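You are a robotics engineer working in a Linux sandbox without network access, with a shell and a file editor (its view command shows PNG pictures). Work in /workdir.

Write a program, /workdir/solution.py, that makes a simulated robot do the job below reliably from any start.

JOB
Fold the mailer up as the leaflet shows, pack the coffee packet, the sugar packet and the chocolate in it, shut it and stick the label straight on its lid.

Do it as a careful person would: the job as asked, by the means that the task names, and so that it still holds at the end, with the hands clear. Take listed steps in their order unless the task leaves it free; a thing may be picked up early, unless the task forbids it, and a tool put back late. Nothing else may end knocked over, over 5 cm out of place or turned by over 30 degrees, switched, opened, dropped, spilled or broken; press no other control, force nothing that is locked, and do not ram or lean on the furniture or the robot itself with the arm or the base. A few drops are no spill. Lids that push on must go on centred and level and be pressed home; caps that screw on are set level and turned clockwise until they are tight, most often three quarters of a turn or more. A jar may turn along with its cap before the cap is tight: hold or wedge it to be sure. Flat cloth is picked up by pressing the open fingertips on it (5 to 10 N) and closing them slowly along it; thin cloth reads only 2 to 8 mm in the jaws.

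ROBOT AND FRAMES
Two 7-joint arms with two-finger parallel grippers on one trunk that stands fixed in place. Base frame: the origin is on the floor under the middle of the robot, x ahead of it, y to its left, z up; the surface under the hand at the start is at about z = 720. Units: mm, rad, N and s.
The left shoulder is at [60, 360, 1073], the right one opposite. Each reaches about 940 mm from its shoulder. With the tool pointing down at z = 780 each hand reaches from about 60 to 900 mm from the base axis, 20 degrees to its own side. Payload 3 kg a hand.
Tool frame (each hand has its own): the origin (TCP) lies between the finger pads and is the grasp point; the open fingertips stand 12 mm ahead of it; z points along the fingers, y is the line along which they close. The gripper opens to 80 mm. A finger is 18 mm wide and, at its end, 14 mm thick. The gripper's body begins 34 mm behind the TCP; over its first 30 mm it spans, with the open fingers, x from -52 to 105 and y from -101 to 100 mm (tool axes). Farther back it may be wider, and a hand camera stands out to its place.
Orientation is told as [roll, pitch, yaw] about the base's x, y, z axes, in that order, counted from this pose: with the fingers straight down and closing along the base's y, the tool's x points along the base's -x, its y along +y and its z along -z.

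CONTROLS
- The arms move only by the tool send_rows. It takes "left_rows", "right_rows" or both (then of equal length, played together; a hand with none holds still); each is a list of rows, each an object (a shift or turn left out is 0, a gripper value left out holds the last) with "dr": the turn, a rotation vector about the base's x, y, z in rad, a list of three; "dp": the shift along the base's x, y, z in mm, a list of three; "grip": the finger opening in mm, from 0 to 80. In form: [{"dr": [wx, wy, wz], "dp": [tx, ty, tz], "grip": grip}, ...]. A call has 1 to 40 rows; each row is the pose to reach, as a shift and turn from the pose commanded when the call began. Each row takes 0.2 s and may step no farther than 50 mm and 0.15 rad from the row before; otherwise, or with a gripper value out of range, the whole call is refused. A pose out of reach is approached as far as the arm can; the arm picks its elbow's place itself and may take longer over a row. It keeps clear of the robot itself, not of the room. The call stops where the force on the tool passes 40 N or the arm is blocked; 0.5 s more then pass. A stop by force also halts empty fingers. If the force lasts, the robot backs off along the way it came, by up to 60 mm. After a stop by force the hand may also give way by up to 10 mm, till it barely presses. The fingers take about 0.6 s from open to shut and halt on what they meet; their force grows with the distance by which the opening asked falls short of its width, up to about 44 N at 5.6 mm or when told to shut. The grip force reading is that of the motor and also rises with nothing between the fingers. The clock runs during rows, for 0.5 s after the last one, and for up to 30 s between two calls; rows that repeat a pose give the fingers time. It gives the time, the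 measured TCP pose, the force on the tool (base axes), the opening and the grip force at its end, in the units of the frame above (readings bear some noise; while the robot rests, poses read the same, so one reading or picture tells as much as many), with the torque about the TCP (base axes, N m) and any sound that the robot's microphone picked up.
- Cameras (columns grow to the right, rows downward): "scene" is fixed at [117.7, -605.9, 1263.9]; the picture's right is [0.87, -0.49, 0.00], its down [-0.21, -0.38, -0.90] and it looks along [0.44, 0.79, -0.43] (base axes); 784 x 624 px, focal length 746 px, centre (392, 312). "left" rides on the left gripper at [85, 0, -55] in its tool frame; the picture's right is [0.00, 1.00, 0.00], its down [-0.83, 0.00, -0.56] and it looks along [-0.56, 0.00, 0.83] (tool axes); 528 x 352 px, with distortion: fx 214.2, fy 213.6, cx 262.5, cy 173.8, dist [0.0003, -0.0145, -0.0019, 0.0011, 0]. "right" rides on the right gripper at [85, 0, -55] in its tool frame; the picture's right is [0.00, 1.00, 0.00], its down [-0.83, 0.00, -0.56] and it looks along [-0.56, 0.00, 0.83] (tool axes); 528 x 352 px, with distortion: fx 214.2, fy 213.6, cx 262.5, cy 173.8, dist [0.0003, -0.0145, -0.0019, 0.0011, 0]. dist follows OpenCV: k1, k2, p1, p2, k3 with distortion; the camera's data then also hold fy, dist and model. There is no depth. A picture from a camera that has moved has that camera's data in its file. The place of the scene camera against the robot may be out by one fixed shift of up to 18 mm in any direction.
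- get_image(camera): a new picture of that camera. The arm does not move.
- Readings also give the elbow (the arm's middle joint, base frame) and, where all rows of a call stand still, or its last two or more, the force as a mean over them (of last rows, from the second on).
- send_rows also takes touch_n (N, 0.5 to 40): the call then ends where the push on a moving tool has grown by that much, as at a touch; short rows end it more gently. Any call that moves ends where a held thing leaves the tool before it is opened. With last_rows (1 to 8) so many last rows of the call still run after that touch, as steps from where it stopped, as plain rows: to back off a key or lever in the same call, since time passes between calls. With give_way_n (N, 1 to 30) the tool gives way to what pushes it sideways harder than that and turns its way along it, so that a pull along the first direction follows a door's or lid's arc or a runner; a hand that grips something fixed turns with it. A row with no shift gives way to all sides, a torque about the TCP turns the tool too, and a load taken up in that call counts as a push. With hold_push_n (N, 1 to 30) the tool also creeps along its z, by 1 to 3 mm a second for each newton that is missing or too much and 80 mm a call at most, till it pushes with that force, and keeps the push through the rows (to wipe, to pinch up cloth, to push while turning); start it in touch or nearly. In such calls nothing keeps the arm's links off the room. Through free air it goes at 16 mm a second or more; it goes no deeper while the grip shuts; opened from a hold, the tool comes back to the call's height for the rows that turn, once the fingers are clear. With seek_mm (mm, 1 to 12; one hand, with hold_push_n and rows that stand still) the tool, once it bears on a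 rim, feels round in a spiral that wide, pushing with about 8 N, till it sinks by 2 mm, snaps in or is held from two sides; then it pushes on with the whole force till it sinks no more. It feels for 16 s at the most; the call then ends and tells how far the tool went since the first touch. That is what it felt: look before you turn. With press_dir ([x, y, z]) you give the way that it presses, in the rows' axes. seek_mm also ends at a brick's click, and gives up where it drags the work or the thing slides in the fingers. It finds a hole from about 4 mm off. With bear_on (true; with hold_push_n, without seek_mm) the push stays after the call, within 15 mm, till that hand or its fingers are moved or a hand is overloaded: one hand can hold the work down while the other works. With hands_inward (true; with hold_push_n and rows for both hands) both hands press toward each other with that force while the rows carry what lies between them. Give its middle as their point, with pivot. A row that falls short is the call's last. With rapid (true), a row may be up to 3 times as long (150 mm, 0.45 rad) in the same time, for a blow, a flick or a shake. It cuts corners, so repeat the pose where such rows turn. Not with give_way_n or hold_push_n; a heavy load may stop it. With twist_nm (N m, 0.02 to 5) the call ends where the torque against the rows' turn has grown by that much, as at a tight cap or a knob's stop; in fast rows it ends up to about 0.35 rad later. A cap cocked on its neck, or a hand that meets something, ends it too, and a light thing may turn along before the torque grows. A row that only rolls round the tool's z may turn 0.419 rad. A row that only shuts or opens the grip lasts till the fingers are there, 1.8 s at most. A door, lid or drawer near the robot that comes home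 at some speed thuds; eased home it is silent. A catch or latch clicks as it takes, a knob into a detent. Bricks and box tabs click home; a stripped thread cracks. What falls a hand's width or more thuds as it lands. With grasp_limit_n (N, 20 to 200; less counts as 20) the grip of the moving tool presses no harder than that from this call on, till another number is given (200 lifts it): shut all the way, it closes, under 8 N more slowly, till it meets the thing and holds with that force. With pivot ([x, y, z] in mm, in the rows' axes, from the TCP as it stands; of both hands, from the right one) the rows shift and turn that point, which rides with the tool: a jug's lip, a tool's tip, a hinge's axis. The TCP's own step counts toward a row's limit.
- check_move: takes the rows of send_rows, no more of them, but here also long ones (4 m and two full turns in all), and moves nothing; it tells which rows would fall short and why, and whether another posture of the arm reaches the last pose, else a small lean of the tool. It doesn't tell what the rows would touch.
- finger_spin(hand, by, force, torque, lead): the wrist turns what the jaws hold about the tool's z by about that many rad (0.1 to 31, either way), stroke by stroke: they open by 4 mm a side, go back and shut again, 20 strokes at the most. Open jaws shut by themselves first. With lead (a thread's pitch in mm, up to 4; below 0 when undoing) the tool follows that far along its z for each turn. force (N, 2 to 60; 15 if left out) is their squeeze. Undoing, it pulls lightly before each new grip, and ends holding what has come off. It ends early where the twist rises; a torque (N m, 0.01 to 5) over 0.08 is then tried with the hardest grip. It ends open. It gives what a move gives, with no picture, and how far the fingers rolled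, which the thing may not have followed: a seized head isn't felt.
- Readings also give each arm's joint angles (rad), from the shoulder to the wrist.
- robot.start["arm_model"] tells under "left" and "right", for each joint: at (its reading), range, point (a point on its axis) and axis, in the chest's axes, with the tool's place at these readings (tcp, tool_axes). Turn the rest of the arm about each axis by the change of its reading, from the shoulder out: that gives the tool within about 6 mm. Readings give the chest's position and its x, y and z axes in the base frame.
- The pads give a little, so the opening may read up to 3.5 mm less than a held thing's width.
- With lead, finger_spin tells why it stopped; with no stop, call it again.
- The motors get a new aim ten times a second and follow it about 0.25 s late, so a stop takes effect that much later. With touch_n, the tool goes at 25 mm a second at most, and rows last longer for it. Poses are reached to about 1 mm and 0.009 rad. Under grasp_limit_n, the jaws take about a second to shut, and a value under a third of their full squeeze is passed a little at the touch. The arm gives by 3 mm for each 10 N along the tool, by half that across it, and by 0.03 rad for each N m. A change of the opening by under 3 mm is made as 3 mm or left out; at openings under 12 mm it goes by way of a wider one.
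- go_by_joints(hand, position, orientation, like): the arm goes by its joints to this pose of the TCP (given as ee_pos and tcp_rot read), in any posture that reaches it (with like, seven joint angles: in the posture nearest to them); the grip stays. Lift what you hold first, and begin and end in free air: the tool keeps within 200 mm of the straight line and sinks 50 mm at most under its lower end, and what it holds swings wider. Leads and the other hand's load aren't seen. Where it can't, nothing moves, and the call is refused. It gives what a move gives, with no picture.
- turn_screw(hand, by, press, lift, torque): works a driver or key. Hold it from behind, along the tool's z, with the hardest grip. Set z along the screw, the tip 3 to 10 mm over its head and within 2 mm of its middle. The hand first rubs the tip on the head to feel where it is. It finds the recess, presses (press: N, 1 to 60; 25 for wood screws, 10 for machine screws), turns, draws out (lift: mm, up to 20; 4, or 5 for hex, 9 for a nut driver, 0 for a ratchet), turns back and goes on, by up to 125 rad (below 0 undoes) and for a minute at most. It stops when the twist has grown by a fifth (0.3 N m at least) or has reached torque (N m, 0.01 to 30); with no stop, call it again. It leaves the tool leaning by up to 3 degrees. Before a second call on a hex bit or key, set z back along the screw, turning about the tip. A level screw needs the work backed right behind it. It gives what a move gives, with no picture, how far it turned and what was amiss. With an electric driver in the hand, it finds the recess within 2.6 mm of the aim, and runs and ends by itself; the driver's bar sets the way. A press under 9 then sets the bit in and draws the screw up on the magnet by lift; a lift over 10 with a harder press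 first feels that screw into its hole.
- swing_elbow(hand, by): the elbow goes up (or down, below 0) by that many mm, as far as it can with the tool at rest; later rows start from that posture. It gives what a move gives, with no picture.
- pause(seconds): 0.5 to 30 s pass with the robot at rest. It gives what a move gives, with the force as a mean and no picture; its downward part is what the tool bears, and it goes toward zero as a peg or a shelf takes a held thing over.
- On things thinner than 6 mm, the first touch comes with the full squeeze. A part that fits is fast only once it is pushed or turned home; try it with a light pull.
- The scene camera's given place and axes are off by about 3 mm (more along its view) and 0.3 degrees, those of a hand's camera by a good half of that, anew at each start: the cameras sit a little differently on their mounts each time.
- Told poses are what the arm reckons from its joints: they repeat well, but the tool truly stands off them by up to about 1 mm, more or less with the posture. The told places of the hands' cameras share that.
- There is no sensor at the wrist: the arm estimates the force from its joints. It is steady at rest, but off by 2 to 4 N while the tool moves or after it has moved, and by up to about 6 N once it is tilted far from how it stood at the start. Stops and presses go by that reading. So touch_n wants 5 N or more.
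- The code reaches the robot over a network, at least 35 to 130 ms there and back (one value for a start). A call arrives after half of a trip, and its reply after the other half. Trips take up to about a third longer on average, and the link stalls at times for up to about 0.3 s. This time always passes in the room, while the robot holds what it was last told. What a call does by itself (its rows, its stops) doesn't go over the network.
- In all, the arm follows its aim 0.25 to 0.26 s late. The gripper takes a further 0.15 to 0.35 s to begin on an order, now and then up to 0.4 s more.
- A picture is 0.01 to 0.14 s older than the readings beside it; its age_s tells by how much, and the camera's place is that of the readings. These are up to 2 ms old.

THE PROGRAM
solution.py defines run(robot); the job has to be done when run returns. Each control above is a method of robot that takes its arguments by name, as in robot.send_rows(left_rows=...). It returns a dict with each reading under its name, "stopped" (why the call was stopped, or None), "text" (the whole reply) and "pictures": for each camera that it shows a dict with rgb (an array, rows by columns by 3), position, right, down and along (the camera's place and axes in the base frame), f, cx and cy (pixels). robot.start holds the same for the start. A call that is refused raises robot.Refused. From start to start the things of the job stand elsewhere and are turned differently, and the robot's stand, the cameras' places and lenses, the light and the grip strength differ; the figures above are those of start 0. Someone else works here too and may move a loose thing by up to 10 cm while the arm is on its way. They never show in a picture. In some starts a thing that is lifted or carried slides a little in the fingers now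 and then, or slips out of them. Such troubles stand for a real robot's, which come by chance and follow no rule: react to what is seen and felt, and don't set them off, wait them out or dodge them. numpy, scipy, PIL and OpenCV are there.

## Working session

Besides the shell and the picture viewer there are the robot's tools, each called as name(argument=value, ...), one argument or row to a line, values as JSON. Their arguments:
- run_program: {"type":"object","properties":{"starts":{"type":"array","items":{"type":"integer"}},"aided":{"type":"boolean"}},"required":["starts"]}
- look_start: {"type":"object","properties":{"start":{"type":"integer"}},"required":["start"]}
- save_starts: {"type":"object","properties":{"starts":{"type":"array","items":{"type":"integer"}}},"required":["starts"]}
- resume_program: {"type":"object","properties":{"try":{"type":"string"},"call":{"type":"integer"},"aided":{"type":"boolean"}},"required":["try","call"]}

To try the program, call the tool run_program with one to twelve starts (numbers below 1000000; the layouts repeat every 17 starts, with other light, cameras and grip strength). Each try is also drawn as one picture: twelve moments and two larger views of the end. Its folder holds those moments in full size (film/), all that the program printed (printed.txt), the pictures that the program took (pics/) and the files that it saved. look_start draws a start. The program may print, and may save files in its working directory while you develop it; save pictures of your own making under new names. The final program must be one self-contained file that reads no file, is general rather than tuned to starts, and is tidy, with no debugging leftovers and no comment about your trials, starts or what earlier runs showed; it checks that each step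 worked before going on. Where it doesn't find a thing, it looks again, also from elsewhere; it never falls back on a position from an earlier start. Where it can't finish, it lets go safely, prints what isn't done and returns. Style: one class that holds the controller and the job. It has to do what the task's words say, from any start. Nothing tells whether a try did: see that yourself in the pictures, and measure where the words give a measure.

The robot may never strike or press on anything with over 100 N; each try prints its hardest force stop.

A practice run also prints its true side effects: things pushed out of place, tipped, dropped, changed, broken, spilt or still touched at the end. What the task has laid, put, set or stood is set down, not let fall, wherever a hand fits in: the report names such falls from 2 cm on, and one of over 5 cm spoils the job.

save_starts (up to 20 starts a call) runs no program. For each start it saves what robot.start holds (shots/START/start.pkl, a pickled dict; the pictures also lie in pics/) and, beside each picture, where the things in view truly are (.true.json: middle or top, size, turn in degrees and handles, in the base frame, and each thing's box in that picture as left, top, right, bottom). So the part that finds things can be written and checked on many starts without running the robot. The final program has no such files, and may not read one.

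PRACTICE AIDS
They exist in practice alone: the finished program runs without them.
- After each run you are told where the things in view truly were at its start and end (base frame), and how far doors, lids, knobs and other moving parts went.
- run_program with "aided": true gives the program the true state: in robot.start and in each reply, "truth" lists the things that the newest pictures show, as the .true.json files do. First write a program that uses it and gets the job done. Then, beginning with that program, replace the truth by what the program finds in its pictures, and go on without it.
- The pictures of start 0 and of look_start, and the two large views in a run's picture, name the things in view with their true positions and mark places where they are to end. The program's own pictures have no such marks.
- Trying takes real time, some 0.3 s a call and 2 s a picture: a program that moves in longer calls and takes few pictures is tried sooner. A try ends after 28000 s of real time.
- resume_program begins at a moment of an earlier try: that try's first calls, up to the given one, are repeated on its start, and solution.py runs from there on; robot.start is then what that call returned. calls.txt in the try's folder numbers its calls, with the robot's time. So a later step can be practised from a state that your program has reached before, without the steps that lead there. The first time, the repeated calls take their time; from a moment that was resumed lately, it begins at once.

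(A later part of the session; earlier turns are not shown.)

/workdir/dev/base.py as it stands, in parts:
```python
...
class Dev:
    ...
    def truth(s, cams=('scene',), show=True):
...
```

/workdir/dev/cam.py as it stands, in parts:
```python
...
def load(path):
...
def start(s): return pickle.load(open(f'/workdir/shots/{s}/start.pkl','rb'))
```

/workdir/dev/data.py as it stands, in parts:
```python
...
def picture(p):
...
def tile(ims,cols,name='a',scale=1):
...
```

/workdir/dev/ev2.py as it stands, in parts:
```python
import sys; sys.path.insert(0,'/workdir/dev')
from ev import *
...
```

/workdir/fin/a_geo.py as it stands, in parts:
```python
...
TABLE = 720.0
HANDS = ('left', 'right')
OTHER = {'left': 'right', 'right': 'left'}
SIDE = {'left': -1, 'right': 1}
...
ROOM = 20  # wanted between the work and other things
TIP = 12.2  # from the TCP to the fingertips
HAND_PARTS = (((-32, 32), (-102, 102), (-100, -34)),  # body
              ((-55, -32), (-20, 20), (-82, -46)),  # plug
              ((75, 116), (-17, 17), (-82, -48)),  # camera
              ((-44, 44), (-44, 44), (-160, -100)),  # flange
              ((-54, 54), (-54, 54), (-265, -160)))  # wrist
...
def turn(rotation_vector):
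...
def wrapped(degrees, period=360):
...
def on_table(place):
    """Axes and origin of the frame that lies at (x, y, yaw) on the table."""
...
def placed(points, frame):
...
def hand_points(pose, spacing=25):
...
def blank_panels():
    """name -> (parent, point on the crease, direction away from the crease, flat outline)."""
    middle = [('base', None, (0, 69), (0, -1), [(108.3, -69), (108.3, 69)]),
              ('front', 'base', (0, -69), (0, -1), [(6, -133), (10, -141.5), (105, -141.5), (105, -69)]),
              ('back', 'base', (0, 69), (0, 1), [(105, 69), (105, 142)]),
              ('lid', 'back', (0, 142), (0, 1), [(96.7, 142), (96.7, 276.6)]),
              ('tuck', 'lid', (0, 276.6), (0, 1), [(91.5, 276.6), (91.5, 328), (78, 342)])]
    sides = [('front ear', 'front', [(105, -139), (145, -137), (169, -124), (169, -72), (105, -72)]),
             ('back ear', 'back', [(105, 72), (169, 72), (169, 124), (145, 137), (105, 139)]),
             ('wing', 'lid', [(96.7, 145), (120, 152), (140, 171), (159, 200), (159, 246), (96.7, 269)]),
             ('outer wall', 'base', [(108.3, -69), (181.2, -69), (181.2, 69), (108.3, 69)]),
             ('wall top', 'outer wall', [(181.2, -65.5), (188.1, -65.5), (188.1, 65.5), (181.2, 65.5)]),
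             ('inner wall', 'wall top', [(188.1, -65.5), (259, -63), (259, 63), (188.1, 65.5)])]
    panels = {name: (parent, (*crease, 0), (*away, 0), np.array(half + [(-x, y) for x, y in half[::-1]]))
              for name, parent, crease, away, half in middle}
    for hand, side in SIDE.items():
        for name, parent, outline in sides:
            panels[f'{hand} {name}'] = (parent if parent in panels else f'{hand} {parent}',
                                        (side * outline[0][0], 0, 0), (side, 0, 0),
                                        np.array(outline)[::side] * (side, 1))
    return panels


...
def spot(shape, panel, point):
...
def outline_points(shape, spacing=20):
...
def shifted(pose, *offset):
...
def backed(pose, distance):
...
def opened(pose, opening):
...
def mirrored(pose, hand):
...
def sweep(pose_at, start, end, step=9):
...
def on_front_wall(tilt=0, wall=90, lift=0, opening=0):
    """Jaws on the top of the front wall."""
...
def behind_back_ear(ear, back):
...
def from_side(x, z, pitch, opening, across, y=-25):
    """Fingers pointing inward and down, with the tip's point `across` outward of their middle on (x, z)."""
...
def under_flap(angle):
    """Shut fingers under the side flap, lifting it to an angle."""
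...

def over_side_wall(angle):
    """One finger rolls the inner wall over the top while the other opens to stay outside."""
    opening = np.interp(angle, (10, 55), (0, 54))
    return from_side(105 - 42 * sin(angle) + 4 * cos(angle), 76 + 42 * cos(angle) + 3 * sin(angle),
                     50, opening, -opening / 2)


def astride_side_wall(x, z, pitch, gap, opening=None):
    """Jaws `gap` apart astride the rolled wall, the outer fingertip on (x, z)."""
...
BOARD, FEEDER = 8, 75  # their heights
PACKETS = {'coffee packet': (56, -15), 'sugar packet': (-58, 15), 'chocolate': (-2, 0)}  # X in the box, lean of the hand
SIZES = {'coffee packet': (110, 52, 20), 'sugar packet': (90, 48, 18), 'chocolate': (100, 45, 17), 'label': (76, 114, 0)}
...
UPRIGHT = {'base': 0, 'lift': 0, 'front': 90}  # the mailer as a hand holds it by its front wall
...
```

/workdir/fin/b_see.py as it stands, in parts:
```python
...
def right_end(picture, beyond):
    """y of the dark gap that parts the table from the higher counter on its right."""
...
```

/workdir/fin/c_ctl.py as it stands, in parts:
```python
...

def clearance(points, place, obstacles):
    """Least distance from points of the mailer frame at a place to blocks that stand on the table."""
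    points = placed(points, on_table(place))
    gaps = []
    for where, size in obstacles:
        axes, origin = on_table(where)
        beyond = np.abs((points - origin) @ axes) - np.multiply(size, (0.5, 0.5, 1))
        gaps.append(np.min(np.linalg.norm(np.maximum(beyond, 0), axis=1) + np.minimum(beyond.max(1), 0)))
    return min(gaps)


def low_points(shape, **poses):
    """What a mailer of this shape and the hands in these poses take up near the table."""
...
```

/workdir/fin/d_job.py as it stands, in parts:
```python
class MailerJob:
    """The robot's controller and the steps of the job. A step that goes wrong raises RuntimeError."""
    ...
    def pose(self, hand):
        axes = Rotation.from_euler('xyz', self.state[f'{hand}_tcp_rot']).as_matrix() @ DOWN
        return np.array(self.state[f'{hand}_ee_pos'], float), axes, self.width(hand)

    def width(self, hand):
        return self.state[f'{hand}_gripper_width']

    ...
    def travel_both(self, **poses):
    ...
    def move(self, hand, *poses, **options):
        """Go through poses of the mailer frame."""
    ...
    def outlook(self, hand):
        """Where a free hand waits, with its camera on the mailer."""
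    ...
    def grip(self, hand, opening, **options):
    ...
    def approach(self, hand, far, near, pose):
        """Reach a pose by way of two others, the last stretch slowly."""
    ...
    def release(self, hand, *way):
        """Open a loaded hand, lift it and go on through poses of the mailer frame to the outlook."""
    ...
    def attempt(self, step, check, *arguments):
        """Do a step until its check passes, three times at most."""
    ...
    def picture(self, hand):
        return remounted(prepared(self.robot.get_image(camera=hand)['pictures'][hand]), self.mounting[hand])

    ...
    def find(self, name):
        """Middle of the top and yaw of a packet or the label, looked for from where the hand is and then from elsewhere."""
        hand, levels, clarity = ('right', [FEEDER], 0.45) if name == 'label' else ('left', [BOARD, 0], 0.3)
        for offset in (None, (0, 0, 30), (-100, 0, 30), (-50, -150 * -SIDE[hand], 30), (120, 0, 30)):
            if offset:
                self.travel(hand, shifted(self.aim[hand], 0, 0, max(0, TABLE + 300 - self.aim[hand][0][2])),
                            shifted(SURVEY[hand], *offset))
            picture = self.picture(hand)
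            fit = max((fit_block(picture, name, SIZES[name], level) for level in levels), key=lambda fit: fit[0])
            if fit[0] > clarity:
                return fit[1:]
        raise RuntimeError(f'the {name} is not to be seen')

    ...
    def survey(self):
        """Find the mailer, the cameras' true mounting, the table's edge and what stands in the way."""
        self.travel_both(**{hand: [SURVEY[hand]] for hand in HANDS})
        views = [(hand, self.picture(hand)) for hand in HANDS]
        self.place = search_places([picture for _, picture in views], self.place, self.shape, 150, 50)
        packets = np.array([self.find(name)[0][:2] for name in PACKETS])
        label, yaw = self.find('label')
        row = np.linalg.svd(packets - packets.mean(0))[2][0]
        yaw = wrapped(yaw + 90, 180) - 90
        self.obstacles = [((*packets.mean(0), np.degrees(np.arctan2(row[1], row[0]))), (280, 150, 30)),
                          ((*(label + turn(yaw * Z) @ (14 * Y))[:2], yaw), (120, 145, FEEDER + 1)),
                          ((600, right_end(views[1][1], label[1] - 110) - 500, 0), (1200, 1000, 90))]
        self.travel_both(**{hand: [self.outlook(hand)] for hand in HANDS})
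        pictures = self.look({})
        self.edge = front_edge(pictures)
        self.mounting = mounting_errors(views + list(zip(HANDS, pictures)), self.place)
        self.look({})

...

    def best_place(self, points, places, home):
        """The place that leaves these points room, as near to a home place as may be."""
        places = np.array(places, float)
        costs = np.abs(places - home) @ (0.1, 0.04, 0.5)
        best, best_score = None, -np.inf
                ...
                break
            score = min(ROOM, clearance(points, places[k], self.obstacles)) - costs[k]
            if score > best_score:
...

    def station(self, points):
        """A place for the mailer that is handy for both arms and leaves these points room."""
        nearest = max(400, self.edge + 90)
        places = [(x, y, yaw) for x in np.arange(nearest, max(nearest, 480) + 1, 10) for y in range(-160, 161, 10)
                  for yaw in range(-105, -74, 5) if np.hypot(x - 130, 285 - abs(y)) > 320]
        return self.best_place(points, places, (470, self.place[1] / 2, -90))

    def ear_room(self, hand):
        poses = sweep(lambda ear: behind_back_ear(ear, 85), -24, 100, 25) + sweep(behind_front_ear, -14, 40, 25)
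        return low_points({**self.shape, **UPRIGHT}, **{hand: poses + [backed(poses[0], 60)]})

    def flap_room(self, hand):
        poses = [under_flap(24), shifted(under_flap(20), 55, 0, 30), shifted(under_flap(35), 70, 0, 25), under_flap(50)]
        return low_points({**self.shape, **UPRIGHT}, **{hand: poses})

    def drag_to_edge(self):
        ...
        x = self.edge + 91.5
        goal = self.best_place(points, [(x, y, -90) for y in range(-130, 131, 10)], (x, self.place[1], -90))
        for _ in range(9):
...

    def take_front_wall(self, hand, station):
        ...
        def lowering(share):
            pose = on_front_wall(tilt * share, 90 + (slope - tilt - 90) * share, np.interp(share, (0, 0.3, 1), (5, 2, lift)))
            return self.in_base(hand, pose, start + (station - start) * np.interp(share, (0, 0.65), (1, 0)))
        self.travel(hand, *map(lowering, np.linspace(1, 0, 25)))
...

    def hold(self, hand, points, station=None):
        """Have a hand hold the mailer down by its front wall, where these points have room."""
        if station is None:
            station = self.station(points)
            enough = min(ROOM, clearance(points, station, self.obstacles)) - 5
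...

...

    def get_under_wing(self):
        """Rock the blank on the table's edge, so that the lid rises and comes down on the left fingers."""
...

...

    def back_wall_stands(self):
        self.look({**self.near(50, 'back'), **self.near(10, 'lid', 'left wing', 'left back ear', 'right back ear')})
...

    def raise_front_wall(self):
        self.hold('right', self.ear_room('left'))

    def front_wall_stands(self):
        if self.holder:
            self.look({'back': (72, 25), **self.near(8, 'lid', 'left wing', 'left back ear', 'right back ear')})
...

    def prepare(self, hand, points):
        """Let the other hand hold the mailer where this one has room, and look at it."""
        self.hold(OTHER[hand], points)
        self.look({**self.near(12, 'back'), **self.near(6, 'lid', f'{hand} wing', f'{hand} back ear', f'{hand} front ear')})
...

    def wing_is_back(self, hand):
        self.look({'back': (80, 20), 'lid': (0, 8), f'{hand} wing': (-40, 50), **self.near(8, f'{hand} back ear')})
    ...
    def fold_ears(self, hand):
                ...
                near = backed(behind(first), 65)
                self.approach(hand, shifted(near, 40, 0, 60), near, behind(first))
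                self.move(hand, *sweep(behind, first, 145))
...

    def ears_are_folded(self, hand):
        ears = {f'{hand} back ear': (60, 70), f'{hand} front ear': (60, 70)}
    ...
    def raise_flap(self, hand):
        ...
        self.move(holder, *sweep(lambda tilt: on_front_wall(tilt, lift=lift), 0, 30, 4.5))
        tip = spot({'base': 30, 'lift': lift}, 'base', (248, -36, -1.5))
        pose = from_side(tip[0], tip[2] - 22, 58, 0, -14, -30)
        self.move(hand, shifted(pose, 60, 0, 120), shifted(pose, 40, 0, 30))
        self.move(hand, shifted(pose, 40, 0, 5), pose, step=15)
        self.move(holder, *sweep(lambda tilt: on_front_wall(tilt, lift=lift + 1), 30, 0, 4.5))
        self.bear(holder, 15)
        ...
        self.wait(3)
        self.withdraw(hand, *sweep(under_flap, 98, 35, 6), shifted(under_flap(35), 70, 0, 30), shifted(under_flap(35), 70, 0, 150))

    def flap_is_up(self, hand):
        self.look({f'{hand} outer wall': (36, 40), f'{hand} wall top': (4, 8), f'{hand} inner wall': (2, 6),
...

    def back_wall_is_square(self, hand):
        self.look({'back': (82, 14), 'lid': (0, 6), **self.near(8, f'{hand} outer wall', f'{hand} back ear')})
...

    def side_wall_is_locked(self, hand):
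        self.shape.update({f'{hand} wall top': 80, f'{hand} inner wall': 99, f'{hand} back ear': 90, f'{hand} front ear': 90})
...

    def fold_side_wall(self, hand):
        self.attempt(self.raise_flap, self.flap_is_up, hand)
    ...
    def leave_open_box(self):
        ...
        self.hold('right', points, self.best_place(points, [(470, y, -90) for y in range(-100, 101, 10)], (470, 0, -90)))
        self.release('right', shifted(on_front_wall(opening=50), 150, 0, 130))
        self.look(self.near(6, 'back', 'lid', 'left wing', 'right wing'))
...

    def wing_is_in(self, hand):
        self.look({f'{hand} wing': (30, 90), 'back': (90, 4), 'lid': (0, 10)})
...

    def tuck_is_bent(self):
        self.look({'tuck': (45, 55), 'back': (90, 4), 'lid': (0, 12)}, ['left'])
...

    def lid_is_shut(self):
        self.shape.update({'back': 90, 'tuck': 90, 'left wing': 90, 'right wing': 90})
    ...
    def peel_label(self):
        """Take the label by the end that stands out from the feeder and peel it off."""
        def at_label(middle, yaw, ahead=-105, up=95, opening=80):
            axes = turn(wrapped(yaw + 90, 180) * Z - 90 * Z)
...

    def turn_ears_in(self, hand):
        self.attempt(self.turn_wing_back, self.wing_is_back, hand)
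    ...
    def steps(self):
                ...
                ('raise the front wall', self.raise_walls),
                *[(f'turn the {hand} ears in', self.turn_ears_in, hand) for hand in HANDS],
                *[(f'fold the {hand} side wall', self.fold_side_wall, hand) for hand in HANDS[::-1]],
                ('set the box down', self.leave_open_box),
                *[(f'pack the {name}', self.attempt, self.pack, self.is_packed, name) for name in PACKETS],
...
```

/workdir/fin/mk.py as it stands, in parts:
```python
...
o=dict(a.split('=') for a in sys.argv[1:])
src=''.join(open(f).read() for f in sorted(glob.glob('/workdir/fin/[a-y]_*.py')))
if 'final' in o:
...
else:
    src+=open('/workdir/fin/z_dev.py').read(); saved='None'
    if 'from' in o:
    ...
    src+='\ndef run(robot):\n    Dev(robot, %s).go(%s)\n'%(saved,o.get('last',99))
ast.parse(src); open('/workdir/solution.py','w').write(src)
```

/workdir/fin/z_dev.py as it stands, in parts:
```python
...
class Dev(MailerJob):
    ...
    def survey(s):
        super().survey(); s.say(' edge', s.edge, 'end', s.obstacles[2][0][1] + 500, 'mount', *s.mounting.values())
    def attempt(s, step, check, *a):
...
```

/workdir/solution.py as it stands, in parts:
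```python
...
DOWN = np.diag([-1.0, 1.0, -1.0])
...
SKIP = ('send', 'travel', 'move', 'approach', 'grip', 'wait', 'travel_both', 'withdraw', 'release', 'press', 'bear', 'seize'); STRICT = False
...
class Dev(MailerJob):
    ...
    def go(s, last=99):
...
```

```bash
cd /workdir/fin; python - <<'E'
import re
def sub(f,a,b,n=1):
    s=open(f).read(); assert s.count(a)>=1,(f,a); assert n==0 or s.count(a)==n,(f,a,s.count(a)); open(f,'w').write(s.replace(a,b))
s=open('c_ctl.py').read()
i=s.index('def clearance(')
s=s[:i]+'''def footprint(shape, **poses):
    """What a mailer of this shape and the hands in these poses take up near the table, and where the wrists are."""
    poses = [(hand, mirrored(pose, hand)) for hand in poses for pose in poses[hand]]
    points = np.vstack([outline_points(shape)] + [hand_points(pose, 35) for _, pose in poses])
    return points[points[:, 2] < 110], [(hand, backed(pose, WRIST)[0]) for hand, pose in poses]


def clearance(work, place, obstacles):
    """The least room that a footprint has at a place: to blocks on the table, and to the shoulders."""
    points, wrists = work
    frame = on_table(place)
    gaps = [np.linalg.norm(placed(wrist, frame) - SHOULDERS[hand]) - CRAMPED for hand, wrist in wrists]
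    for where, size in obstacles:
        axes, origin = on_table(where)
        beyond = np.abs((placed(points, frame) - origin) @ axes) - np.multiply(size, (0.5, 0.5, 1))
        gaps.append(np.min(np.linalg.norm(np.maximum(beyond, 0), axis=1) + np.minimum(beyond.max(1), 0)))
    return min(gaps)
'''
open('c_ctl.py','w').write(s)
sub('a_geo.py',"TIP = 12.2  # from the TCP to the fingertips\n","""TIP = 12.2  # from the TCP to the fingertips
WRIST = 207  # from the TCP back to the wrist
SHOULDERS = {'left': (60, 360, 1073), 'right': (60, -360, 1073)}
CRAMPED = 310  # a wrist comes no nearer to its shoulder
""")
sub('d_job.py','low_points(','footprint(',0)
sub('d_job.py','''    def best_place(self, points, places, home):
        """The place that leaves these points room, as near to a home place as may be."""''','''    def best_place(self, work, places, home):
        """The place that leaves a footprint room, as near to a home place as may be."""''')
sub('d_job.py','clearance(points,','clearance(work,',0)
sub('d_job.py','''    def station(self, points):
        """A place for the mailer that is handy for both arms and leaves these points room."""
        nearest = max(400, self.edge + 90)
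        places = [(x, y, yaw) for x in np.arange(nearest, max(nearest, 480) + 1, 10) for y in range(-160, 161, 10)
                  for yaw in range(-105, -74, 5) if np.hypot(x - 130, 285 - abs(y)) > 320]
        return self.best_place(points, places, (470, self.place[1] / 2, -90))

    def ear_room(self, hand):
        poses = sweep(lambda ear: behind_back_ear(ear, 85), -24, 100, 25) + sweep(behind_front_ear, -14, 40, 25)
        return footprint({**self.shape, **UPRIGHT}, **{hand: poses + [backed(poses[0], 60)]})

    def flap_room(self, hand):
        poses = [under_flap(24), shifted(under_flap(20), 55, 0, 30), shifted(under_flap(35), 70, 0, 25), under_flap(50)]
        return footprint({**self.shape, **UPRIGHT}, **{hand: poses})
''','''    def station(self, work):
        """A place for the mailer that is handy for both arms and leaves a footprint room."""
        places = [(x, y, yaw) for x in np.arange(max(380, self.edge + 90), 521, 10) for y in range(-160, 161, 10)
                  for yaw in range(-105, -74, 5)]
        return self.best_place(work, places, (470, self.place[1] / 2, -90))

    def room_for(self, hand, *poses):
        """The footprint of a hand in these poses while the other holds the front wall."""
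        holding = [on_front_wall(), shifted(on_front_wall(), 10, 0, 60)]
        return footprint({**self.shape, **UPRIGHT}, **{hand: poses, OTHER[hand]: holding})

    def ear_room(self, hand):
        back = sweep(lambda ear: behind_back_ear(ear, 85), -24, 100, 25)
        front = sweep(behind_front_ear, -16, 40, 25)
        return self.room_for(hand, *back, backed(back[0], 60), *front, backed(front[0], 65))

    def flap_room(self, hand):
        return self.room_for(hand, under_flap(24), shifted(under_flap(20), 55, 0, 30), shifted(under_flap(35), 70, 0, 25),
                             under_flap(50), astride_side_wall(110, 36, 96, 28))
''')
s=open('d_job.py').read()
s=s.replace("points = footprint({}, left","work = footprint({}, left").replace("self.best_place(points, [(x, y, -90)","self.best_place(work, [(x, y, -90)")
s=s.replace("def hold(self, hand, points, station=None):","def hold(self, hand, work, station=None):").replace("where these points have room.","where a footprint has room.").replace("self.station(points)","self.station(work)")
s=s.replace("def prepare(self, hand, points):","def prepare(self, hand, work):").replace("self.hold(OTHER[hand], points)","self.hold(OTHER[hand], work)")
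s=s.replace("""        points = footprint(self.shape)
        self.hold('right', points, self.best_place(points,""","""        work = footprint(self.shape)
        self.hold('right', work, self.best_place(work,""")
s=s.replace("self.approach(hand, shifted(near, 40, 0, 60), near, behind(first))","self.approach(hand, shifted(near, 0, 60, 90), near, behind(first))")
s=s.replace("(-50, -150 * -SIDE[hand], 30)","(-50, 150 * SIDE[hand], 30)")
open('d_job.py','w').write(s)
E
grep -n "points" d_job.py
cat > fake.py <<'E'
# offline dry run with a fake robot: catches plain errors and prints clearance warnings
import sys,pickle,time; sys.path.insert(0,'/workdir/dev'); import cam
exec(open('/workdir/solution.py').read())
EDGE={0:291,1:330,2:335,3:330,4:239,5:322,6:237,7:339,8:340,9:260,10:342,11:310,12:245,13:295,14:275,15:242,16:240}
END={0:-436,10:-489,15:-489,7:-635,4:-639}
class Fake:
    class Refused(Exception): pass
    def __init__(s,n):
        s.n=n; s.start=cam.start(n); s.st=dict(s.start); s.T=cam.truth(n); s.rows=0
    def send_rows(s,left_rows=None,right_rows=None,**kw):
        st=dict(s.st); st['stopped']=None; st['text']=''
        for h,rows in (('left',left_rows),('right',right_rows)):
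            if rows:
                assert len(rows)<=40; p=np.zeros(3); r=Rotation.identity()
                for row in rows:
                    assert np.linalg.norm(row['dp']-p)<=50; q=Rotation.from_rotvec(row['dr']); assert (q*r.inv()).magnitude()<=0.15; p=np.array(row['dp']); r=q
                    if 'grip' in row: assert 0<=row['grip']<=80,row; st[h+'_gripper_width']=row['grip']
                st[h+'_ee_pos']=st[h+'_ee_pos']+p; st[h+'_tcp_rot']=(r*Rotation.from_euler('xyz',st[h+'_tcp_rot'])).as_euler('xyz'); n=len(rows)
        st['time']+=0.2*n+0.6; s.st=st; return st
    def go_by_joints(s,**kw): return s.st
class Dry(Dev):
    def look(s,guess,hands=None):
        s.shape.update({k:v[0] for k,v in guess.items()}); name=traceback.extract_stack()[-2].name
        for k in guess:
            for key,v in {'back_wall_stands':{'back':88},'flap_is_up':{'outer wall':46},'wing_is_back':{'wing':-52},'ears_are_folded':{'ear':86},'ear_is_folded':{'ear':86},'back_wall_is_square':{'back':86},'side_wall_is_locked':{'outer wall':90},'wing_is_in':{'wing':87},'tuck_is_bent':{'tuck':66},'lid_is_shut':{'lid':91}}.get(name,{}).items():
                if k.endswith(key): s.shape[k]=v
        if name=='get_under_wing': s.place=s.place-(14,0,0)
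        if name=='back_wall_stands': s.place=s.place-(18,0,0)
    def find(s,name): t=s.robot.r.T[name]; return np.array(t['centre'])+SIZES[name][2]/2*Z,t['yaw']
    def survey(s):
        T=s.robot.r.T; n=s.robot.r.n; s.edge=EDGE[n]; s.place=np.array([*T['mailer']['centre'][:2],T['mailer']['yaw']])
        packets=np.array([s.find(name)[0][:2] for name in PACKETS]); label,yaw=s.find('label'); row=np.linalg.svd(packets-packets.mean(0))[2][0]; yaw=wrapped(yaw+90,180)-90
        s.obstacles=[((*packets.mean(0),np.degrees(np.arctan2(row[1],row[0]))),(280,150,30)),((*(label+turn(yaw*Z)@(14*Y))[:2],yaw),(120,145,FEEDER+1)),((600,END.get(n,label[1]-190)-500,0),(1200,1000,90))]
        s.travel_both(**{h:[s.outlook(h)] for h in HANDS})
    def bear(s,h,f): s.loaded.add(h)
    def seize(s,h,*a,**k): s.grip(h,3)
    def width(s,h): return max(3,super().width(h))
    def shot(s,c): return s.robot.start['pictures'][c]
    def is_packed(s,n): super().is_packed(n); return True
    def label_on_lid(s): return 19,0,0
    def hold(s,h,work,*a):
        super().hold(h,work,*a); s.notes.append('%s%s:%.0f'%(h[0],s.place.round().astype(int).tolist(),clearance(work,s.place,s.obstacles)))
    def send(s,paths,**kw):
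        where='%s:%d'%next((f.name,f.lineno) for f in traceback.extract_stack()[::-1] if f.name not in SKIP)
        for h,path in paths.items():
            d=min(np.linalg.norm(backed(p,207)[0]-SHOULDERS[h]) for p in path)
            if d<322: s.warn[where+h[0]+' W']=min(round(d),s.warn.get(where+h[0]+' W',999))
            P=np.vstack([hand_points(opened(p,s.width(h) if p[2] is None else p[2]),30) for p in path])-TABLE*Z
            obs=[o for k,o in enumerate(s.obstacles) if not (k==0 and s.tag in (8,9,10)) and not (k==1 and s.tag==12)]
            if obs:
                c=clearance((P,[]),(0,0,0),obs)
                if c<8: s.warn[where+h[0]+' C']=min(round(c),s.warn.get(where+h[0]+' C',999))
        MailerJob.send(s,paths,**kw) if FAST else super().send(paths,**kw)
import os; os.chdir('/tmp'); FAST=len(sys.argv)>2
for n in sys.argv[1:]:
    t=time.time(); D=Dry(Fake(int(n))); D.warn={}; D.notes=[]; D.go(); print(n,'%.0fs'%(time.time()-t),round(D.state['time']),D.robot.calls,*D.notes,'\n   ',D.warn)
E
export OMP_NUM_THREADS=1 OPENBLAS_NUM_THREADS=1; ./mk.py strict=1; (python fake.py 0 1 2 3 4 5 6 7 8 > /tmp/f1.txt 2>&1 &  python fake.py 9 10 11 12 13 14 15 16 > /tmp/f2.txt 2>&1; wait); grep -v DONE /tmp/f1.txt /tmp/f2.txt -h
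```

```text
589:        inside = placed(box_points([(-96, 96), (-65, 65), (22, 22)], 3), on_table(self.place))
0 5s 716 350 r[441, 30, -90]:19 r[441, 30, -90]:19 l[431, 130, -95]:17 l[471, 120, -90]:24 r[471, 40, -80]:22 r[470, 0, -90]:35 
    {'drag_to_edge:949r C': 0, 'steady:1001r W': 321, 'steady:1001l W': 321, 'let_go_of_side_wall:1012r W': 314, 'let_go_of_side_wall:1012l W': 314, 'home_in:873r W': 300, 'peel_label:1318r W': 319}
1 4s 709 350 r[470, -30, -90]:52 r[470, -30, -90]:52 l[470, -30, -90]:21 l[470, -30, -90]:81 r[470, -30, -90]:62 r[470, 0, -90]:182 
    {'take_front_wall:968r W': 322, 'steady:1001r W': 321, 'steady:1001l W': 321, 'let_go_of_side_wall:1012r W': 314, 'let_go_of_side_wall:1012l W': 314}
2 4s 711 350 r[465, 20, -90]:48 r[465, 20, -90]:48 l[465, 90, -90]:20 l[465, 90, -90]:38 r[465, 90, -90]:38 r[470, 0, -90]:66 
    {'steady:1001r W': 321, 'steady:1001l W': 321, 'let_go_of_side_wall:1012r W': 314, 'let_go_of_side_wall:1012l W': 314}
3 4s 706 348 r[470, 20, -90]:48 r[470, 20, -90]:48 l[470, 90, -90]:23 l[470, 90, -90]:63 r[470, 90, -90]:49 r[470, 0, -90]:109 
    {'steady:1001r W': 321, 'steady:1001l W': 321, 'let_go_of_side_wall:1012r W': 314, 'let_go_of_side_wall:1012l W': 314}
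4 5s 714 345 r[470, -100, -90]:22 r[470, -100, -90]:22 l[470, -70, -85]:21 l[440, -60, -95]:18 r[470, -150, -90]:11 r[470, 0, -90]:99 
    {'get_under_wing:1021r W': 295, 'get_under_wing:1023l C': 2, 'get_under_wing:1024l C': 5, 'raise_back_wall:1044r W': 279, 'raise_back_wall:1046r W': 283, 'raise_back_wall:1057r W': 279, 'raise_back_wall:1059r W': 283, 'take_front_wall:962r W': 266, 'take_front_wall:963r W': 266, 'take_front_wall:968r W': 249, 'raise_flap:1142r C': 4, 'hold:983r W': 305, 'raise_flap:1141l C': 6, 'raise_flap:1142l C': -20, 'raise_flap:1145l C': 6, 'steady:1001r W': 321, 'steady:1001l W': 321, 'let_go_of_side_wall:1012r W': 314, 'let_go_of_side_wall:1012l W': 314, 'home_in:873r W': 189, 'peel_label:1318r W': 213, 'peel_label:1319r W': 250, 'peel_label:1320r W': 274, 'peel_label:1321r W': 261, 'lay_label:1327r W': 248}
5 4s 712 348 r[472, -40, -90]:22 r[472, -40, -90]:22 l[472, -40, -90]:44 l[472, -40, -90]:50 r[472, -40, -90]:35 r[470, 0, -90]:152 
    {'take_front_wall:968r W': 303, 'steady:1001r W': 321, 'steady:1001l W': 321, 'let_go_of_side_wall:1012r W': 314, 'let_go_of_side_wall:1012l W': 314}
6 5s 710 347 r[470, -60, -90]:19 r[470, -60, -90]:19 l[450, -40, -95]:8 l[470, -50, -90]:20 r[470, -140, -90]:11 r[470, 0, -90]:124 
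    {'get_under_wing:1021r W': 301, 'get_under_wing:1023l C': 3, 'get_under_wing:1024l C': 7, 'raise_back_wall:1044r W': 280, 'raise_back_wall:1046r W': 283, 'raise_back_wall:1057r W': 280, 'raise_back_wall:1059r W': 283, 'take_front_wall:962r W': 272, 'take_front_wall:963r W': 272, 'take_front_wall:968r W': 255, 'fold_ears:1121r C': 3, 'raise_flap:1141l C': 6, 'raise_flap:1142l C': -20, 'raise_flap:1145l C': 7, 'steady:1001r W': 321, 'steady:1001l W': 321, 'let_go_of_side_wall:1012r W': 314, 'let_go_of_side_wall:1012l W': 314, 'home_in:873r W': 309}
7 4s 710 348 r[469, -60, -90]:27 r[469, -60, -90]:27 l[469, -60, -90]:33 l[469, -60, -90]:52 r[469, -30, -85]:21 r[470, 0, -90]:139 
    {'take_front_wall:968r W': 311, 'steady:1001r W': 321, 'steady:1001l W': 321, 'let_go_of_side_wall:1012r W': 314, 'let_go_of_side_wall:1012l W': 314}
8 4s 709 347 r[470, -50, -90]:25 r[470, -50, -90]:25 l[470, -50, -90]:17 l[470, -50, -90]:55 r[470, -50, -90]:63 r[470, 0, -90]:147 
    {'take_front_wall:968r W': 318, 'fold_ears:1121r C': 6, 'steady:1001r W': 321, 'steady:1001l W': 321, 'let_go_of_side_wall:1012r W': 314, 'let_go_of_side_wall:1012l W': 314}
9 4s 702 350 r[470, -30, -85]:20 r[470, -30, -85]:20 l[470, 30, -90]:29 l[470, 30, -90]:34 r[470, 30, -90]:34 r[470, 0, -90]:133 
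    {'get_under_wing:1021r W': 312, 'raise_back_wall:1044r W': 302, 'raise_back_wall:1046r W': 305, 'raise_back_wall:1057r W': 302, 'raise_back_wall:1059r W': 305, 'take_front_wall:962r W': 288, 'take_front_wall:963r W': 288, 'take_front_wall:968r W': 270, 'steady:1001r W': 321, 'steady:1001l W': 321, 'let_go_of_side_wall:1012r W': 314, 'let_go_of_side_wall:1012l W': 314, 'home_in:873r W': 269, 'peel_label:1318r W': 289}
10 4s 711 349 r[472, 10, -90]:49 r[472, 10, -90]:49 l[472, 80, -90]:17 l[472, 80, -90]:17 r[472, 80, -90]:17 r[470, 0, -90]:70 
    {'fold_ears:1121r C': 6, 'steady:1001r W': 321, 'steady:1001l W': 321, 'let_go_of_side_wall:1012r W': 314, 'let_go_of_side_wall:1012l W': 314}
11 4s 704 347 r[470, -10, -90]:20 r[470, -10, -90]:20 l[470, 10, -90]:22 l[470, 10, -90]:55 r[470, 10, -90]:55 r[470, 0, -90]:133 
    {'take_front_wall:962r W': 319, 'take_front_wall:963r W': 319, 'take_front_wall:968r W': 300, 'steady:1001r W': 321, 'steady:1001l W': 321, 'let_go_of_side_wall:1012r W': 314, 'let_go_of_side_wall:1012l W': 314}
12 4s 713 350 r[480, 110, -90]:23 r[480, 110, -90]:23 l[450, 160, -95]:21 l[450, 160, -95]:32 r[470, 30, -90]:28 r[470, 0, -90]:40 
    {'steady:1001r W': 321, 'steady:1001l W': 321, 'let_go_of_side_wall:1012r W': 314, 'let_go_of_side_wall:1012l W': 314, 'home_in:873r W': 311}
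13 4s 704 352 r[465, 40, -90]:28 r[465, 40, -90]:28 l[475, 90, -90]:21 l[475, 90, -90]:37 r[475, 90, -90]:23 r[470, 0, -90]:120 
    {'steady:1001r W': 321, 'steady:1001l W': 321, 'let_go_of_side_wall:1012r W': 314, 'let_go_of_side_wall:1012l W': 314, 'home_in:873r W': 291, 'peel_label:1318r W': 309}
14 3s 701 348 r[470, -20, -90]:36 r[470, -20, -90]:36 l[450, -10, -90]:22 l[450, -10, -90]:63 r[450, -10, -90]:63 r[470, 0, -90]:142 
    {'raise_back_wall:1044r W': 321, 'raise_back_wall:1057r W': 321, 'take_front_wall:962r W': 312, 'take_front_wall:963r W': 312, 'take_front_wall:968r W': 295, 'steady:1001r W': 321, 'steady:1001l W': 321, 'let_go_of_side_wall:1012r W': 314, 'let_go_of_side_wall:1012l W': 314, 'home_in:873r W': 306}
15 5s 712 348 r[440, 30, -90]:20 r[440, 30, -90]:20 l[410, 100, -95]:13 l[440, 50, -90]:20 r[470, -50, -90]:16 r[470, 0, -90]:60 
    {'fold_ears:1121r C': 6, 'hold:986l W': 317, 'raise_flap:1142l C': 6, 'steady:1001r W': 321, 'steady:1001l W': 321, 'let_go_of_side_wall:1012r W': 314, 'let_go_of_side_wall:1012l W': 314, 'home_in:873r W': 291, 'peel_label:1318r W': 310}
16 4s 712 350 r[470, 60, -90]:27 r[470, 60, -90]:27 l[470, 90, -75]:20 l[450, 90, -90]:21 r[470, -70, -90]:26 r[470, 0, -90]:98 
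    {'raise_back_wall:1044r W': 318, 'raise_back_wall:1046r W': 321, 'raise_back_wall:1057r W': 318, 'raise_back_wall:1059r W': 321, 'raise_flap:1142r C': 6, 'steady:1001r W': 321, 'steady:1001l W': 321, 'let_go_of_side_wall:1012r W': 314, 'let_go_of_side_wall:1012l W': 314, 'home_in:873r W': 231, 'peel_label:1318r W': 253, 'peel_label:1319r W': 286, 'peel_label:1320r W': 315, 'peel_label:1321r W': 307, 'lay_label:1327r W': 308}
```

```bash
cd /workdir/dev; cat > /tmp/k.py <<'E'
import pickle,glob,os
exec(open('/workdir/solution.py').read())
for d in sorted(glob.glob('/workdir/runs/0[78]*')):
    if not os.path.exists(d+'/log.pkl'): continue
    seen=set()
    for e in pickle.load(open(d+'/log.pkl','rb')):
        if e['kind']!='move': continue
        for h in HANDS:
            R=Rotation.from_euler('xyz',e[h+'_tcp_rot']).as_matrix()@DOWN; p=np.array(e[h+'_ee_pos'])
            W=np.linalg.norm(p-207*R[:,2]-SHOULDERS[h])
            if W<300 and (h,round(W/8)) not in seen:
                seen.add((h,round(W/8))); print(d[-11:],e['call'],e['where'][:14],h[0],p.round(),round(W),np.round(e[h+'_joint angles'],1),'SHORT' if 'out of reach' in e['text'] else '',(e['stopped'] or '')[:20])
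E
python /tmp/k.py | head -50
```

```text
/081_start0 90 raise_front_wa l [278. 238. 951.] 254 [-0.6 -1.7  1.2  3.   1.3  1.8 -2.9] SHORT 
/084_start0 181 fold_ears:675 r [ 322. -262.  857.] 274 [-0.5 -0.5  1.1  3.   1.1  0.6 -0.5]  
/084_start0 182 fold_ears:676 r [ 321. -262.  778.] 288 [-0.2  0.2  0.7  3.   0.6 -0.1 -0.3]  
/085_start0 200 fold_ears:1111 r [ 314. -291.  901.] 258 [-0.8 -1.6  1.4  3.   1.5  1.7 -0.8] SHORT 
```

```bash
cd /workdir/fin; cat > /workdir/dev/ed.py <<'E'
def sub(f,a,b,n=1):
    f='/workdir/fin/'+f; s=open(f).read(); assert s.count(a)>=1,(f,a); assert n==0 or s.count(a)==n,(f,a,s.count(a)); open(f,'w').write(s.replace(a,b))
def meth(name,new,f='d_job.py',ind='    '):
    import re
    f='/workdir/fin/'+f; s=open(f).read(); i=s.index('\n'+ind+'def %s('%name)+1
    m=re.search(r'\n\n+(?=%s(def |# ---|@)|[^\s])'%ind if ind else r'\n\n\n(?=\S)',s[i:]); j=i+m.start() if m else len(s)-1
    open(f,'w').write(s[:i]+new.strip('\n')+s[j:] if new.strip() else s[:i]+s[j:].lstrip('\n'))
E
PYTHONPATH=/workdir/dev python - <<'E'
from ed import *
sub('d_job.py',"np.interp(share, (0, 0.65), (1, 0))","np.interp(share, (0.1, 0.8), (1, 0))")
meth('raise_front_wall','''
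    def raise_front_wall(self):
        hand = 'right' if self.place[1] > 0 else 'left'
        self.hold(hand, self.ear_room(OTHER[hand]))
''')
meth('turn_ears_in','''
    def turn_ears_in(self):
        for hand in (OTHER[self.holder], self.holder):
            self.attempt(self.turn_wing_back, self.wing_is_back, hand)
            self.attempt(self.fold_ears, self.ears_are_folded, hand)
''')
meth('fold_side_wall','''
    def fold_side_walls(self):
        for hand in (OTHER[self.holder], self.holder):
            self.attempt(self.raise_flap, self.flap_is_up, hand)
            if self.shape['back'] < 85:
                self.attempt(self.stand_back_wall_up, self.back_wall_is_square, hand)
            self.attempt(self.roll_side_wall, self.side_wall_is_locked, hand)
            self.shape[f'{hand} outer wall'] = 90
''')
sub('d_job.py',"""                *[(f'turn the {hand} ears in', self.turn_ears_in, hand) for hand in HANDS],
                *[(f'fold the {hand} side wall', self.fold_side_wall, hand) for hand in HANDS[::-1]],
""","""                ('turn the ears in', self.turn_ears_in),
                ('fold the side walls', self.fold_side_walls),
""")
sub('d_job.py',"self.hold('right', work, self.best_place(","self.hold(self.holder, work, self.best_place(")
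sub('d_job.py',"self.release('right', shifted(on_front_wall(opening=50), 150, 0, 130))","self.release(self.holder, shifted(on_front_wall(opening=50), 150, 0, 130))")
meth('flap_room','''
    def flap_room(self, hand):
        return self.room_for(hand, shifted(beside_flap(0), 24, 0, 3), *sweep(under_flap, 24, 50),
                             shifted(under_flap(35), 60, 0, 25), astride_side_wall(110, 36, 96, 28))
''')
sub('d_job.py',"""        tip = spot({'base': 30, 'lift': lift}, 'base', (248, -36, -1.5))
        pose = from_side(tip[0], tip[2] - 22, 58, 0, -14, -30)
        self.move(hand, shifted(pose, 60, 0, 120), shifted(pose, 40, 0, 30))
        self.move(hand, shifted(pose, 40, 0, 5), pose, step=15)
""","""        pose = beside_flap(lift)
        self.approach(hand, shifted(pose, 50, 0, 120), shifted(pose, 30, 0, 60), shifted(pose, 24, 0, 3))
        self.move(hand, pose, step=15)
""")
sub('d_job.py',"shifted(under_flap(35), 70, 0, 30), shifted(under_flap(35), 70, 0, 150))","shifted(under_flap(35), 60, 0, 25), shifted(under_flap(35), 70, 0, 150))")
sub('a_geo.py','''def over_side_wall(angle):''','''def beside_flap(lift):
    """Shut fingers under the end of the flat side flap while the base is tilted back."""
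    return from_side(248, 32 + lift, 58, 0, -14, -30)


def over_side_wall(angle):''')
sub('d_job.py',"def at_label(middle, yaw, ahead=-105, up=95, opening=80):","def at_label(middle, yaw, ahead=-70, up=90, opening=80):")
sub('fake.py',"in (8,9,10)) and not (k==1 and s.tag==12)","in (6,7,8)) and not (k==1 and s.tag==10)")
sub('fake.py',"d<322","d<305")
E
export OMP_NUM_THREADS=1 OPENBLAS_NUM_THREADS=1; ./mk.py strict=1; python -c "
exec(open('/workdir/solution.py').read()); print(spot({'base': 30, 'lift': 0}, 'base', (248, -36, -1.5)))"; (python fake.py 0 4 5 6 8 > /tmp/f1.txt 2>&1 &  python fake.py 9 11 14 15 16 > /tmp/f2.txt 2>&1; wait); grep -v DONE /tmp/f1.txt /tmp/f2.txt -h
```

```text
[248.  -22.7  52.7]
0 5s 718 360 r[441, 30, -90]:19 r[441, 30, -90]:19 l[431, 130, -95]:17 l[431, 130, -95]:15 r[471, -20, -90]:19 r[470, 0, -90]:35 
    {'drag_to_edge:954r C': 0}
4 5s 715 356 l[470, -70, -85]:21 l[470, -70, -85]:21 r[470, -100, -90]:22 r[390, -40, -90]:-1 l[470, 70, -90]:21 l[470, 0, -90]:99 
    {'get_under_wing:1026r W': 295, 'get_under_wing:1028l C': 2, 'get_under_wing:1029l C': 5, 'raise_back_wall:1049r W': 279, 'raise_back_wall:1051r W': 283, 'raise_back_wall:1062r W': 279, 'raise_back_wall:1064r W': 283, 'raise_flap:1146l W': 302, 'raise_flap:1146l C': 1, 'raise_flap:1147l C': -3, 'raise_flap:1150l C': -2, 'raise_flap:1152l W': 302, 'raise_flap:1152l C': 5, 'roll_side_wall:1172l W': 302, 'roll_side_wall:1172l C': 5, 'roll_side_wall:1173l C': 5, 'hold:991r W': 270, 'home_in:878r W': 222, 'peel_label:1324r W': 229, 'peel_label:1325r W': 250, 'peel_label:1326r W': 274, 'peel_label:1327r W': 261, 'lay_label:1333r W': 248}
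5 4s 714 359 l[472, -30, -90]:40 l[472, -30, -90]:40 r[472, -40, -90]:22 r[472, -40, -90]:35 l[472, -40, -90]:84 l[470, 0, -90]:152 
    {}
6 7s 714 359 l[450, -40, -95]:8 l[450, -40, -95]:8 r[470, -60, -90]:19 r[420, -140, -85]:7 l[470, -40, -90]:20 l[470, 0, -90]:124 
    {'get_under_wing:1026r W': 301, 'get_under_wing:1028l C': 3, 'get_under_wing:1029l C': 7, 'raise_back_wall:1049r W': 280, 'raise_back_wall:1051r W': 283, 'raise_back_wall:1062r W': 280, 'raise_back_wall:1064r W': 283, 'fold_ears:1127r C': 3, 'raise_flap:1146l W': 304, 'raise_flap:1152l W': 301, 'roll_side_wall:1172l W': 301}
8 4s 711 358 l[470, -40, -90]:22 l[470, -40, -90]:22 r[470, -40, -90]:16 r[470, -40, -90]:55 l[470, -40, -90]:78 l[470, 0, -90]:147 
    {}
9 4s 705 359 l[470, 30, -90]:29 l[470, 30, -90]:29 r[470, 20, -85]:20 r[470, 20, -85]:53 l[470, 10, -90]:41 l[470, 0, -90]:133 
    {'raise_back_wall:1049r W': 302, 'raise_back_wall:1051r W': 305, 'raise_back_wall:1062r W': 302, 'raise_back_wall:1064r W': 305, 'home_in:878r W': 305}
11 4s 706 358 l[470, 10, -90]:22 l[470, 10, -90]:22 r[470, 10, -90]:22 r[470, 10, -90]:55 l[470, 10, -90]:83 l[470, 0, -90]:133 
    {}
14 4s 703 359 l[450, -10, -90]:22 l[450, -10, -90]:22 r[450, -10, -90]:38 r[450, -10, -90]:63 l[450, -10, -90]:63 l[470, 0, -90]:142 
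    {}
15 5s 715 357 r[440, 30, -90]:20 r[440, 30, -90]:20 l[410, 100, -95]:13 l[440, 50, -90]:20 r[470, -50, -85]:20 r[470, 0, -90]:60 
    {'fold_ears:1127r C': 6}
16 4s 715 359 r[470, 60, -90]:27 r[470, 60, -90]:27 l[470, 90, -75]:20 l[460, 60, -95]:22 r[470, -60, -90]:22 r[470, 0, -90]:98 
    {'home_in:878r W': 266, 'peel_label:1324r W': 270, 'peel_label:1325r W': 286}
```

```bash
cd /workdir/fin; PYTHONPATH=/workdir/dev python - <<'E'
from ed import *
sub('d_job.py','''        packets = np.array([self.find(name)[0][:2] for name in PACKETS])
        label, yaw = self.find('label')
        row = np.linalg.svd(packets - packets.mean(0))[2][0]
        yaw = wrapped(yaw + 90, 180) - 90
        self.obstacles = [((*packets.mean(0), np.degrees(np.arctan2(row[1], row[0]))), (280, 150, 30)),
                          ((*(label + turn(yaw * Z) @ (14 * Y))[:2], yaw), (120, 145, FEEDER + 1)),
                          ((600, right_end(views[1][1], label[1] - 110) - 500, 0), (1200, 1000, 90))]
''','''        things = {name: self.find(name) for name in SIZES}
        self.obstacles = blocks_in_the_way(things, right_end(views[1][1], things['label'][0][1] - 110))
''')
sub('c_ctl.py','''def footprint(''','''def blocks_in_the_way(things, table_end):
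    """(place, size) of the counter beside the table, the label feeder, the packets and the board under them."""
    label, yaw = things['label'][0], wrapped(things['label'][1] + 90, 180) - 90
    middles = np.array([things[name][0][:2] for name in PACKETS])
    row = np.linalg.svd(middles - middles.mean(0))[2][0]
    return [((600, table_end - 500, 0), (1200, 1000, 90)),
            ((*(label + turn(yaw * Z) @ (14 * Y))[:2], yaw), (120, 145, FEEDER + 1)),
            ((*middles.mean(0), np.degrees(np.arctan2(row[1], row[0]))), (280, 150, BOARD)),
            *[((*things[name][0][:2], things[name][1]), np.add(SIZES[name], (6, 6, BOARD))) for name in PACKETS]]


def footprint(''')
sub('z_dev.py',"s.obstacles[2][0][1] + 500","s.obstacles[0][0][1] + 500")
sub('a_geo.py',"32 + lift, 58","31 + lift, 58")
s=open('fake.py').read()
i=s.index("        packets=np"); j=s.index("        s.travel_both(**{h:[s.outlook")
s=s[:i]+"        things={k:s.find(k) for k in SIZES}; s.obstacles=blocks_in_the_way(things,END.get(n,things['label'][0][1]-190))\n"+s[j:]
s=s.replace("not (k==0 and s.tag","not (k>=2 and s.tag")
open('fake.py','w').write(s)
E
export OMP_NUM_THREADS=1 OPENBLAS_NUM_THREADS=1; ./mk.py strict=1;  (python fake.py 0 4  > /tmp/f1.txt 2>&1 &  python fake.py 6 15 > /tmp/f2.txt 2>&1; wait); grep -v DONE /tmp/f1.txt /tmp/f2.txt -h; python -c "
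import sys; sys.path.insert(0,'/workdir/dev'); import cam
for n in (0,4,6): print(cam.truth(n)['order board'])
print(cam.truth(2)['label feeder'])"
```

```text
0 5s 717 360 r[481, 120, -90]:21 r[481, 120, -90]:21 l[431, 130, -95]:17 l[431, 130, -95]:15 r[471, -10, -90]:23 r[470, 0, -90]:35 
    {}
4 6s 715 358 l[470, -70, -85]:21 l[470, -70, -85]:21 r[470, -70, -85]:20 r[430, -50, -85]:4 l[470, 70, -90]:21 l[470, 0, -90]:99 
    {'get_under_wing:1032r W': 302, 'get_under_wing:1034l C': 7, 'raise_back_wall:1055r W': 282, 'raise_back_wall:1057r W': 285, 'raise_back_wall:1068r W': 282, 'raise_back_wall:1070r W': 285, 'raise_flap:1152l W': 304, 'raise_flap:1152l C': 2, 'raise_flap:1153l C': -1, 'raise_flap:1158l W': 303, 'roll_side_wall:1178l W': 303, 'home_in:889r W': 222, 'peel_label:1330r W': 229, 'peel_label:1331r W': 250, 'peel_label:1332r W': 274, 'peel_label:1333r W': 261, 'lay_label:1339r W': 248}
6 11s 712 357 l[450, -40, -95]:8 l[450, -40, -95]:8 r[470, -50, -90]:24 r[470, -40, -80]:4 l[470, -20, -90]:29 l[470, 0, -90]:124 
    {'get_under_wing:1034l C': 4, 'get_under_wing:1035l C': 7, 'raise_back_wall:1055r W': 286, 'raise_back_wall:1057r W': 289, 'raise_back_wall:1068r W': 286, 'raise_back_wall:1070r W': 289, 'fold_ears:1133r C': 3, 'raise_flap:1152l C': 2, 'raise_flap:1153l C': -1}
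15 7s 713 357 r[440, 30, -90]:20 r[440, 30, -90]:20 l[410, 100, -95]:13 l[440, 50, -90]:20 r[470, -40, -90]:24 r[470, 0, -90]:60 
    {'fold_ears:1133r C': 6}
{'name': 'order board', 'centre': [571.0, 487.0, 735.0], 'size': [150.0, 270.0, 30.0], 'yaw': -88.0, 'tilt': 0, 'foot_top_z': [720.0, 750.0], 'box': [409, 102, 534, 218]}
{'name': 'order board', 'centre': [535.0, 285.0, 735.0], 'size': [150.0, 270.0, 30.0], 'yaw': -99.0, 'tilt': 0, 'foot_top_z': [720.0, 750.0], 'box': [491, 5, 553, 108]}
{'name': 'order board', 'centre': [543.0, 315.0, 735.0], 'size': [150.0, 270.0, 30.0], 'yaw': -87.0, 'tilt': 0, 'foot_top_z': [720.0, 750.0], 'box': [465, -14, 554, 161]}
{'name': 'label feeder', 'centre': [685.0, -242.0, 757.0], 'size': [120.0, 118.0, 75.0], 'yaw': -92.0, 'tilt': 0, 'foot_top_z': [720.0, 795.0], 'box': [25, 143, 154, 226]}
```

```bash
cd /workdir/dev; python - <<'E'
from data import *
L=[e for e in pickle.load(open('/workdir/runs/085_start0/log.pkl','rb')) if e['kind']=='thing']
a=picture(L[0]['pics']['left'])['rgb']
import cam
b=cam.start(4)['pictures']['scene']['rgb']; c=cam.start(4)['pictures']['left']['rgb']
tile([a[60:240,60:330],c[100:280,150:420],b[200:380,200:470],cam.start(6)['pictures']['scene']['rgb'][200:380,200:470]],2,scale=2)
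E
```

```text
(no output)
```

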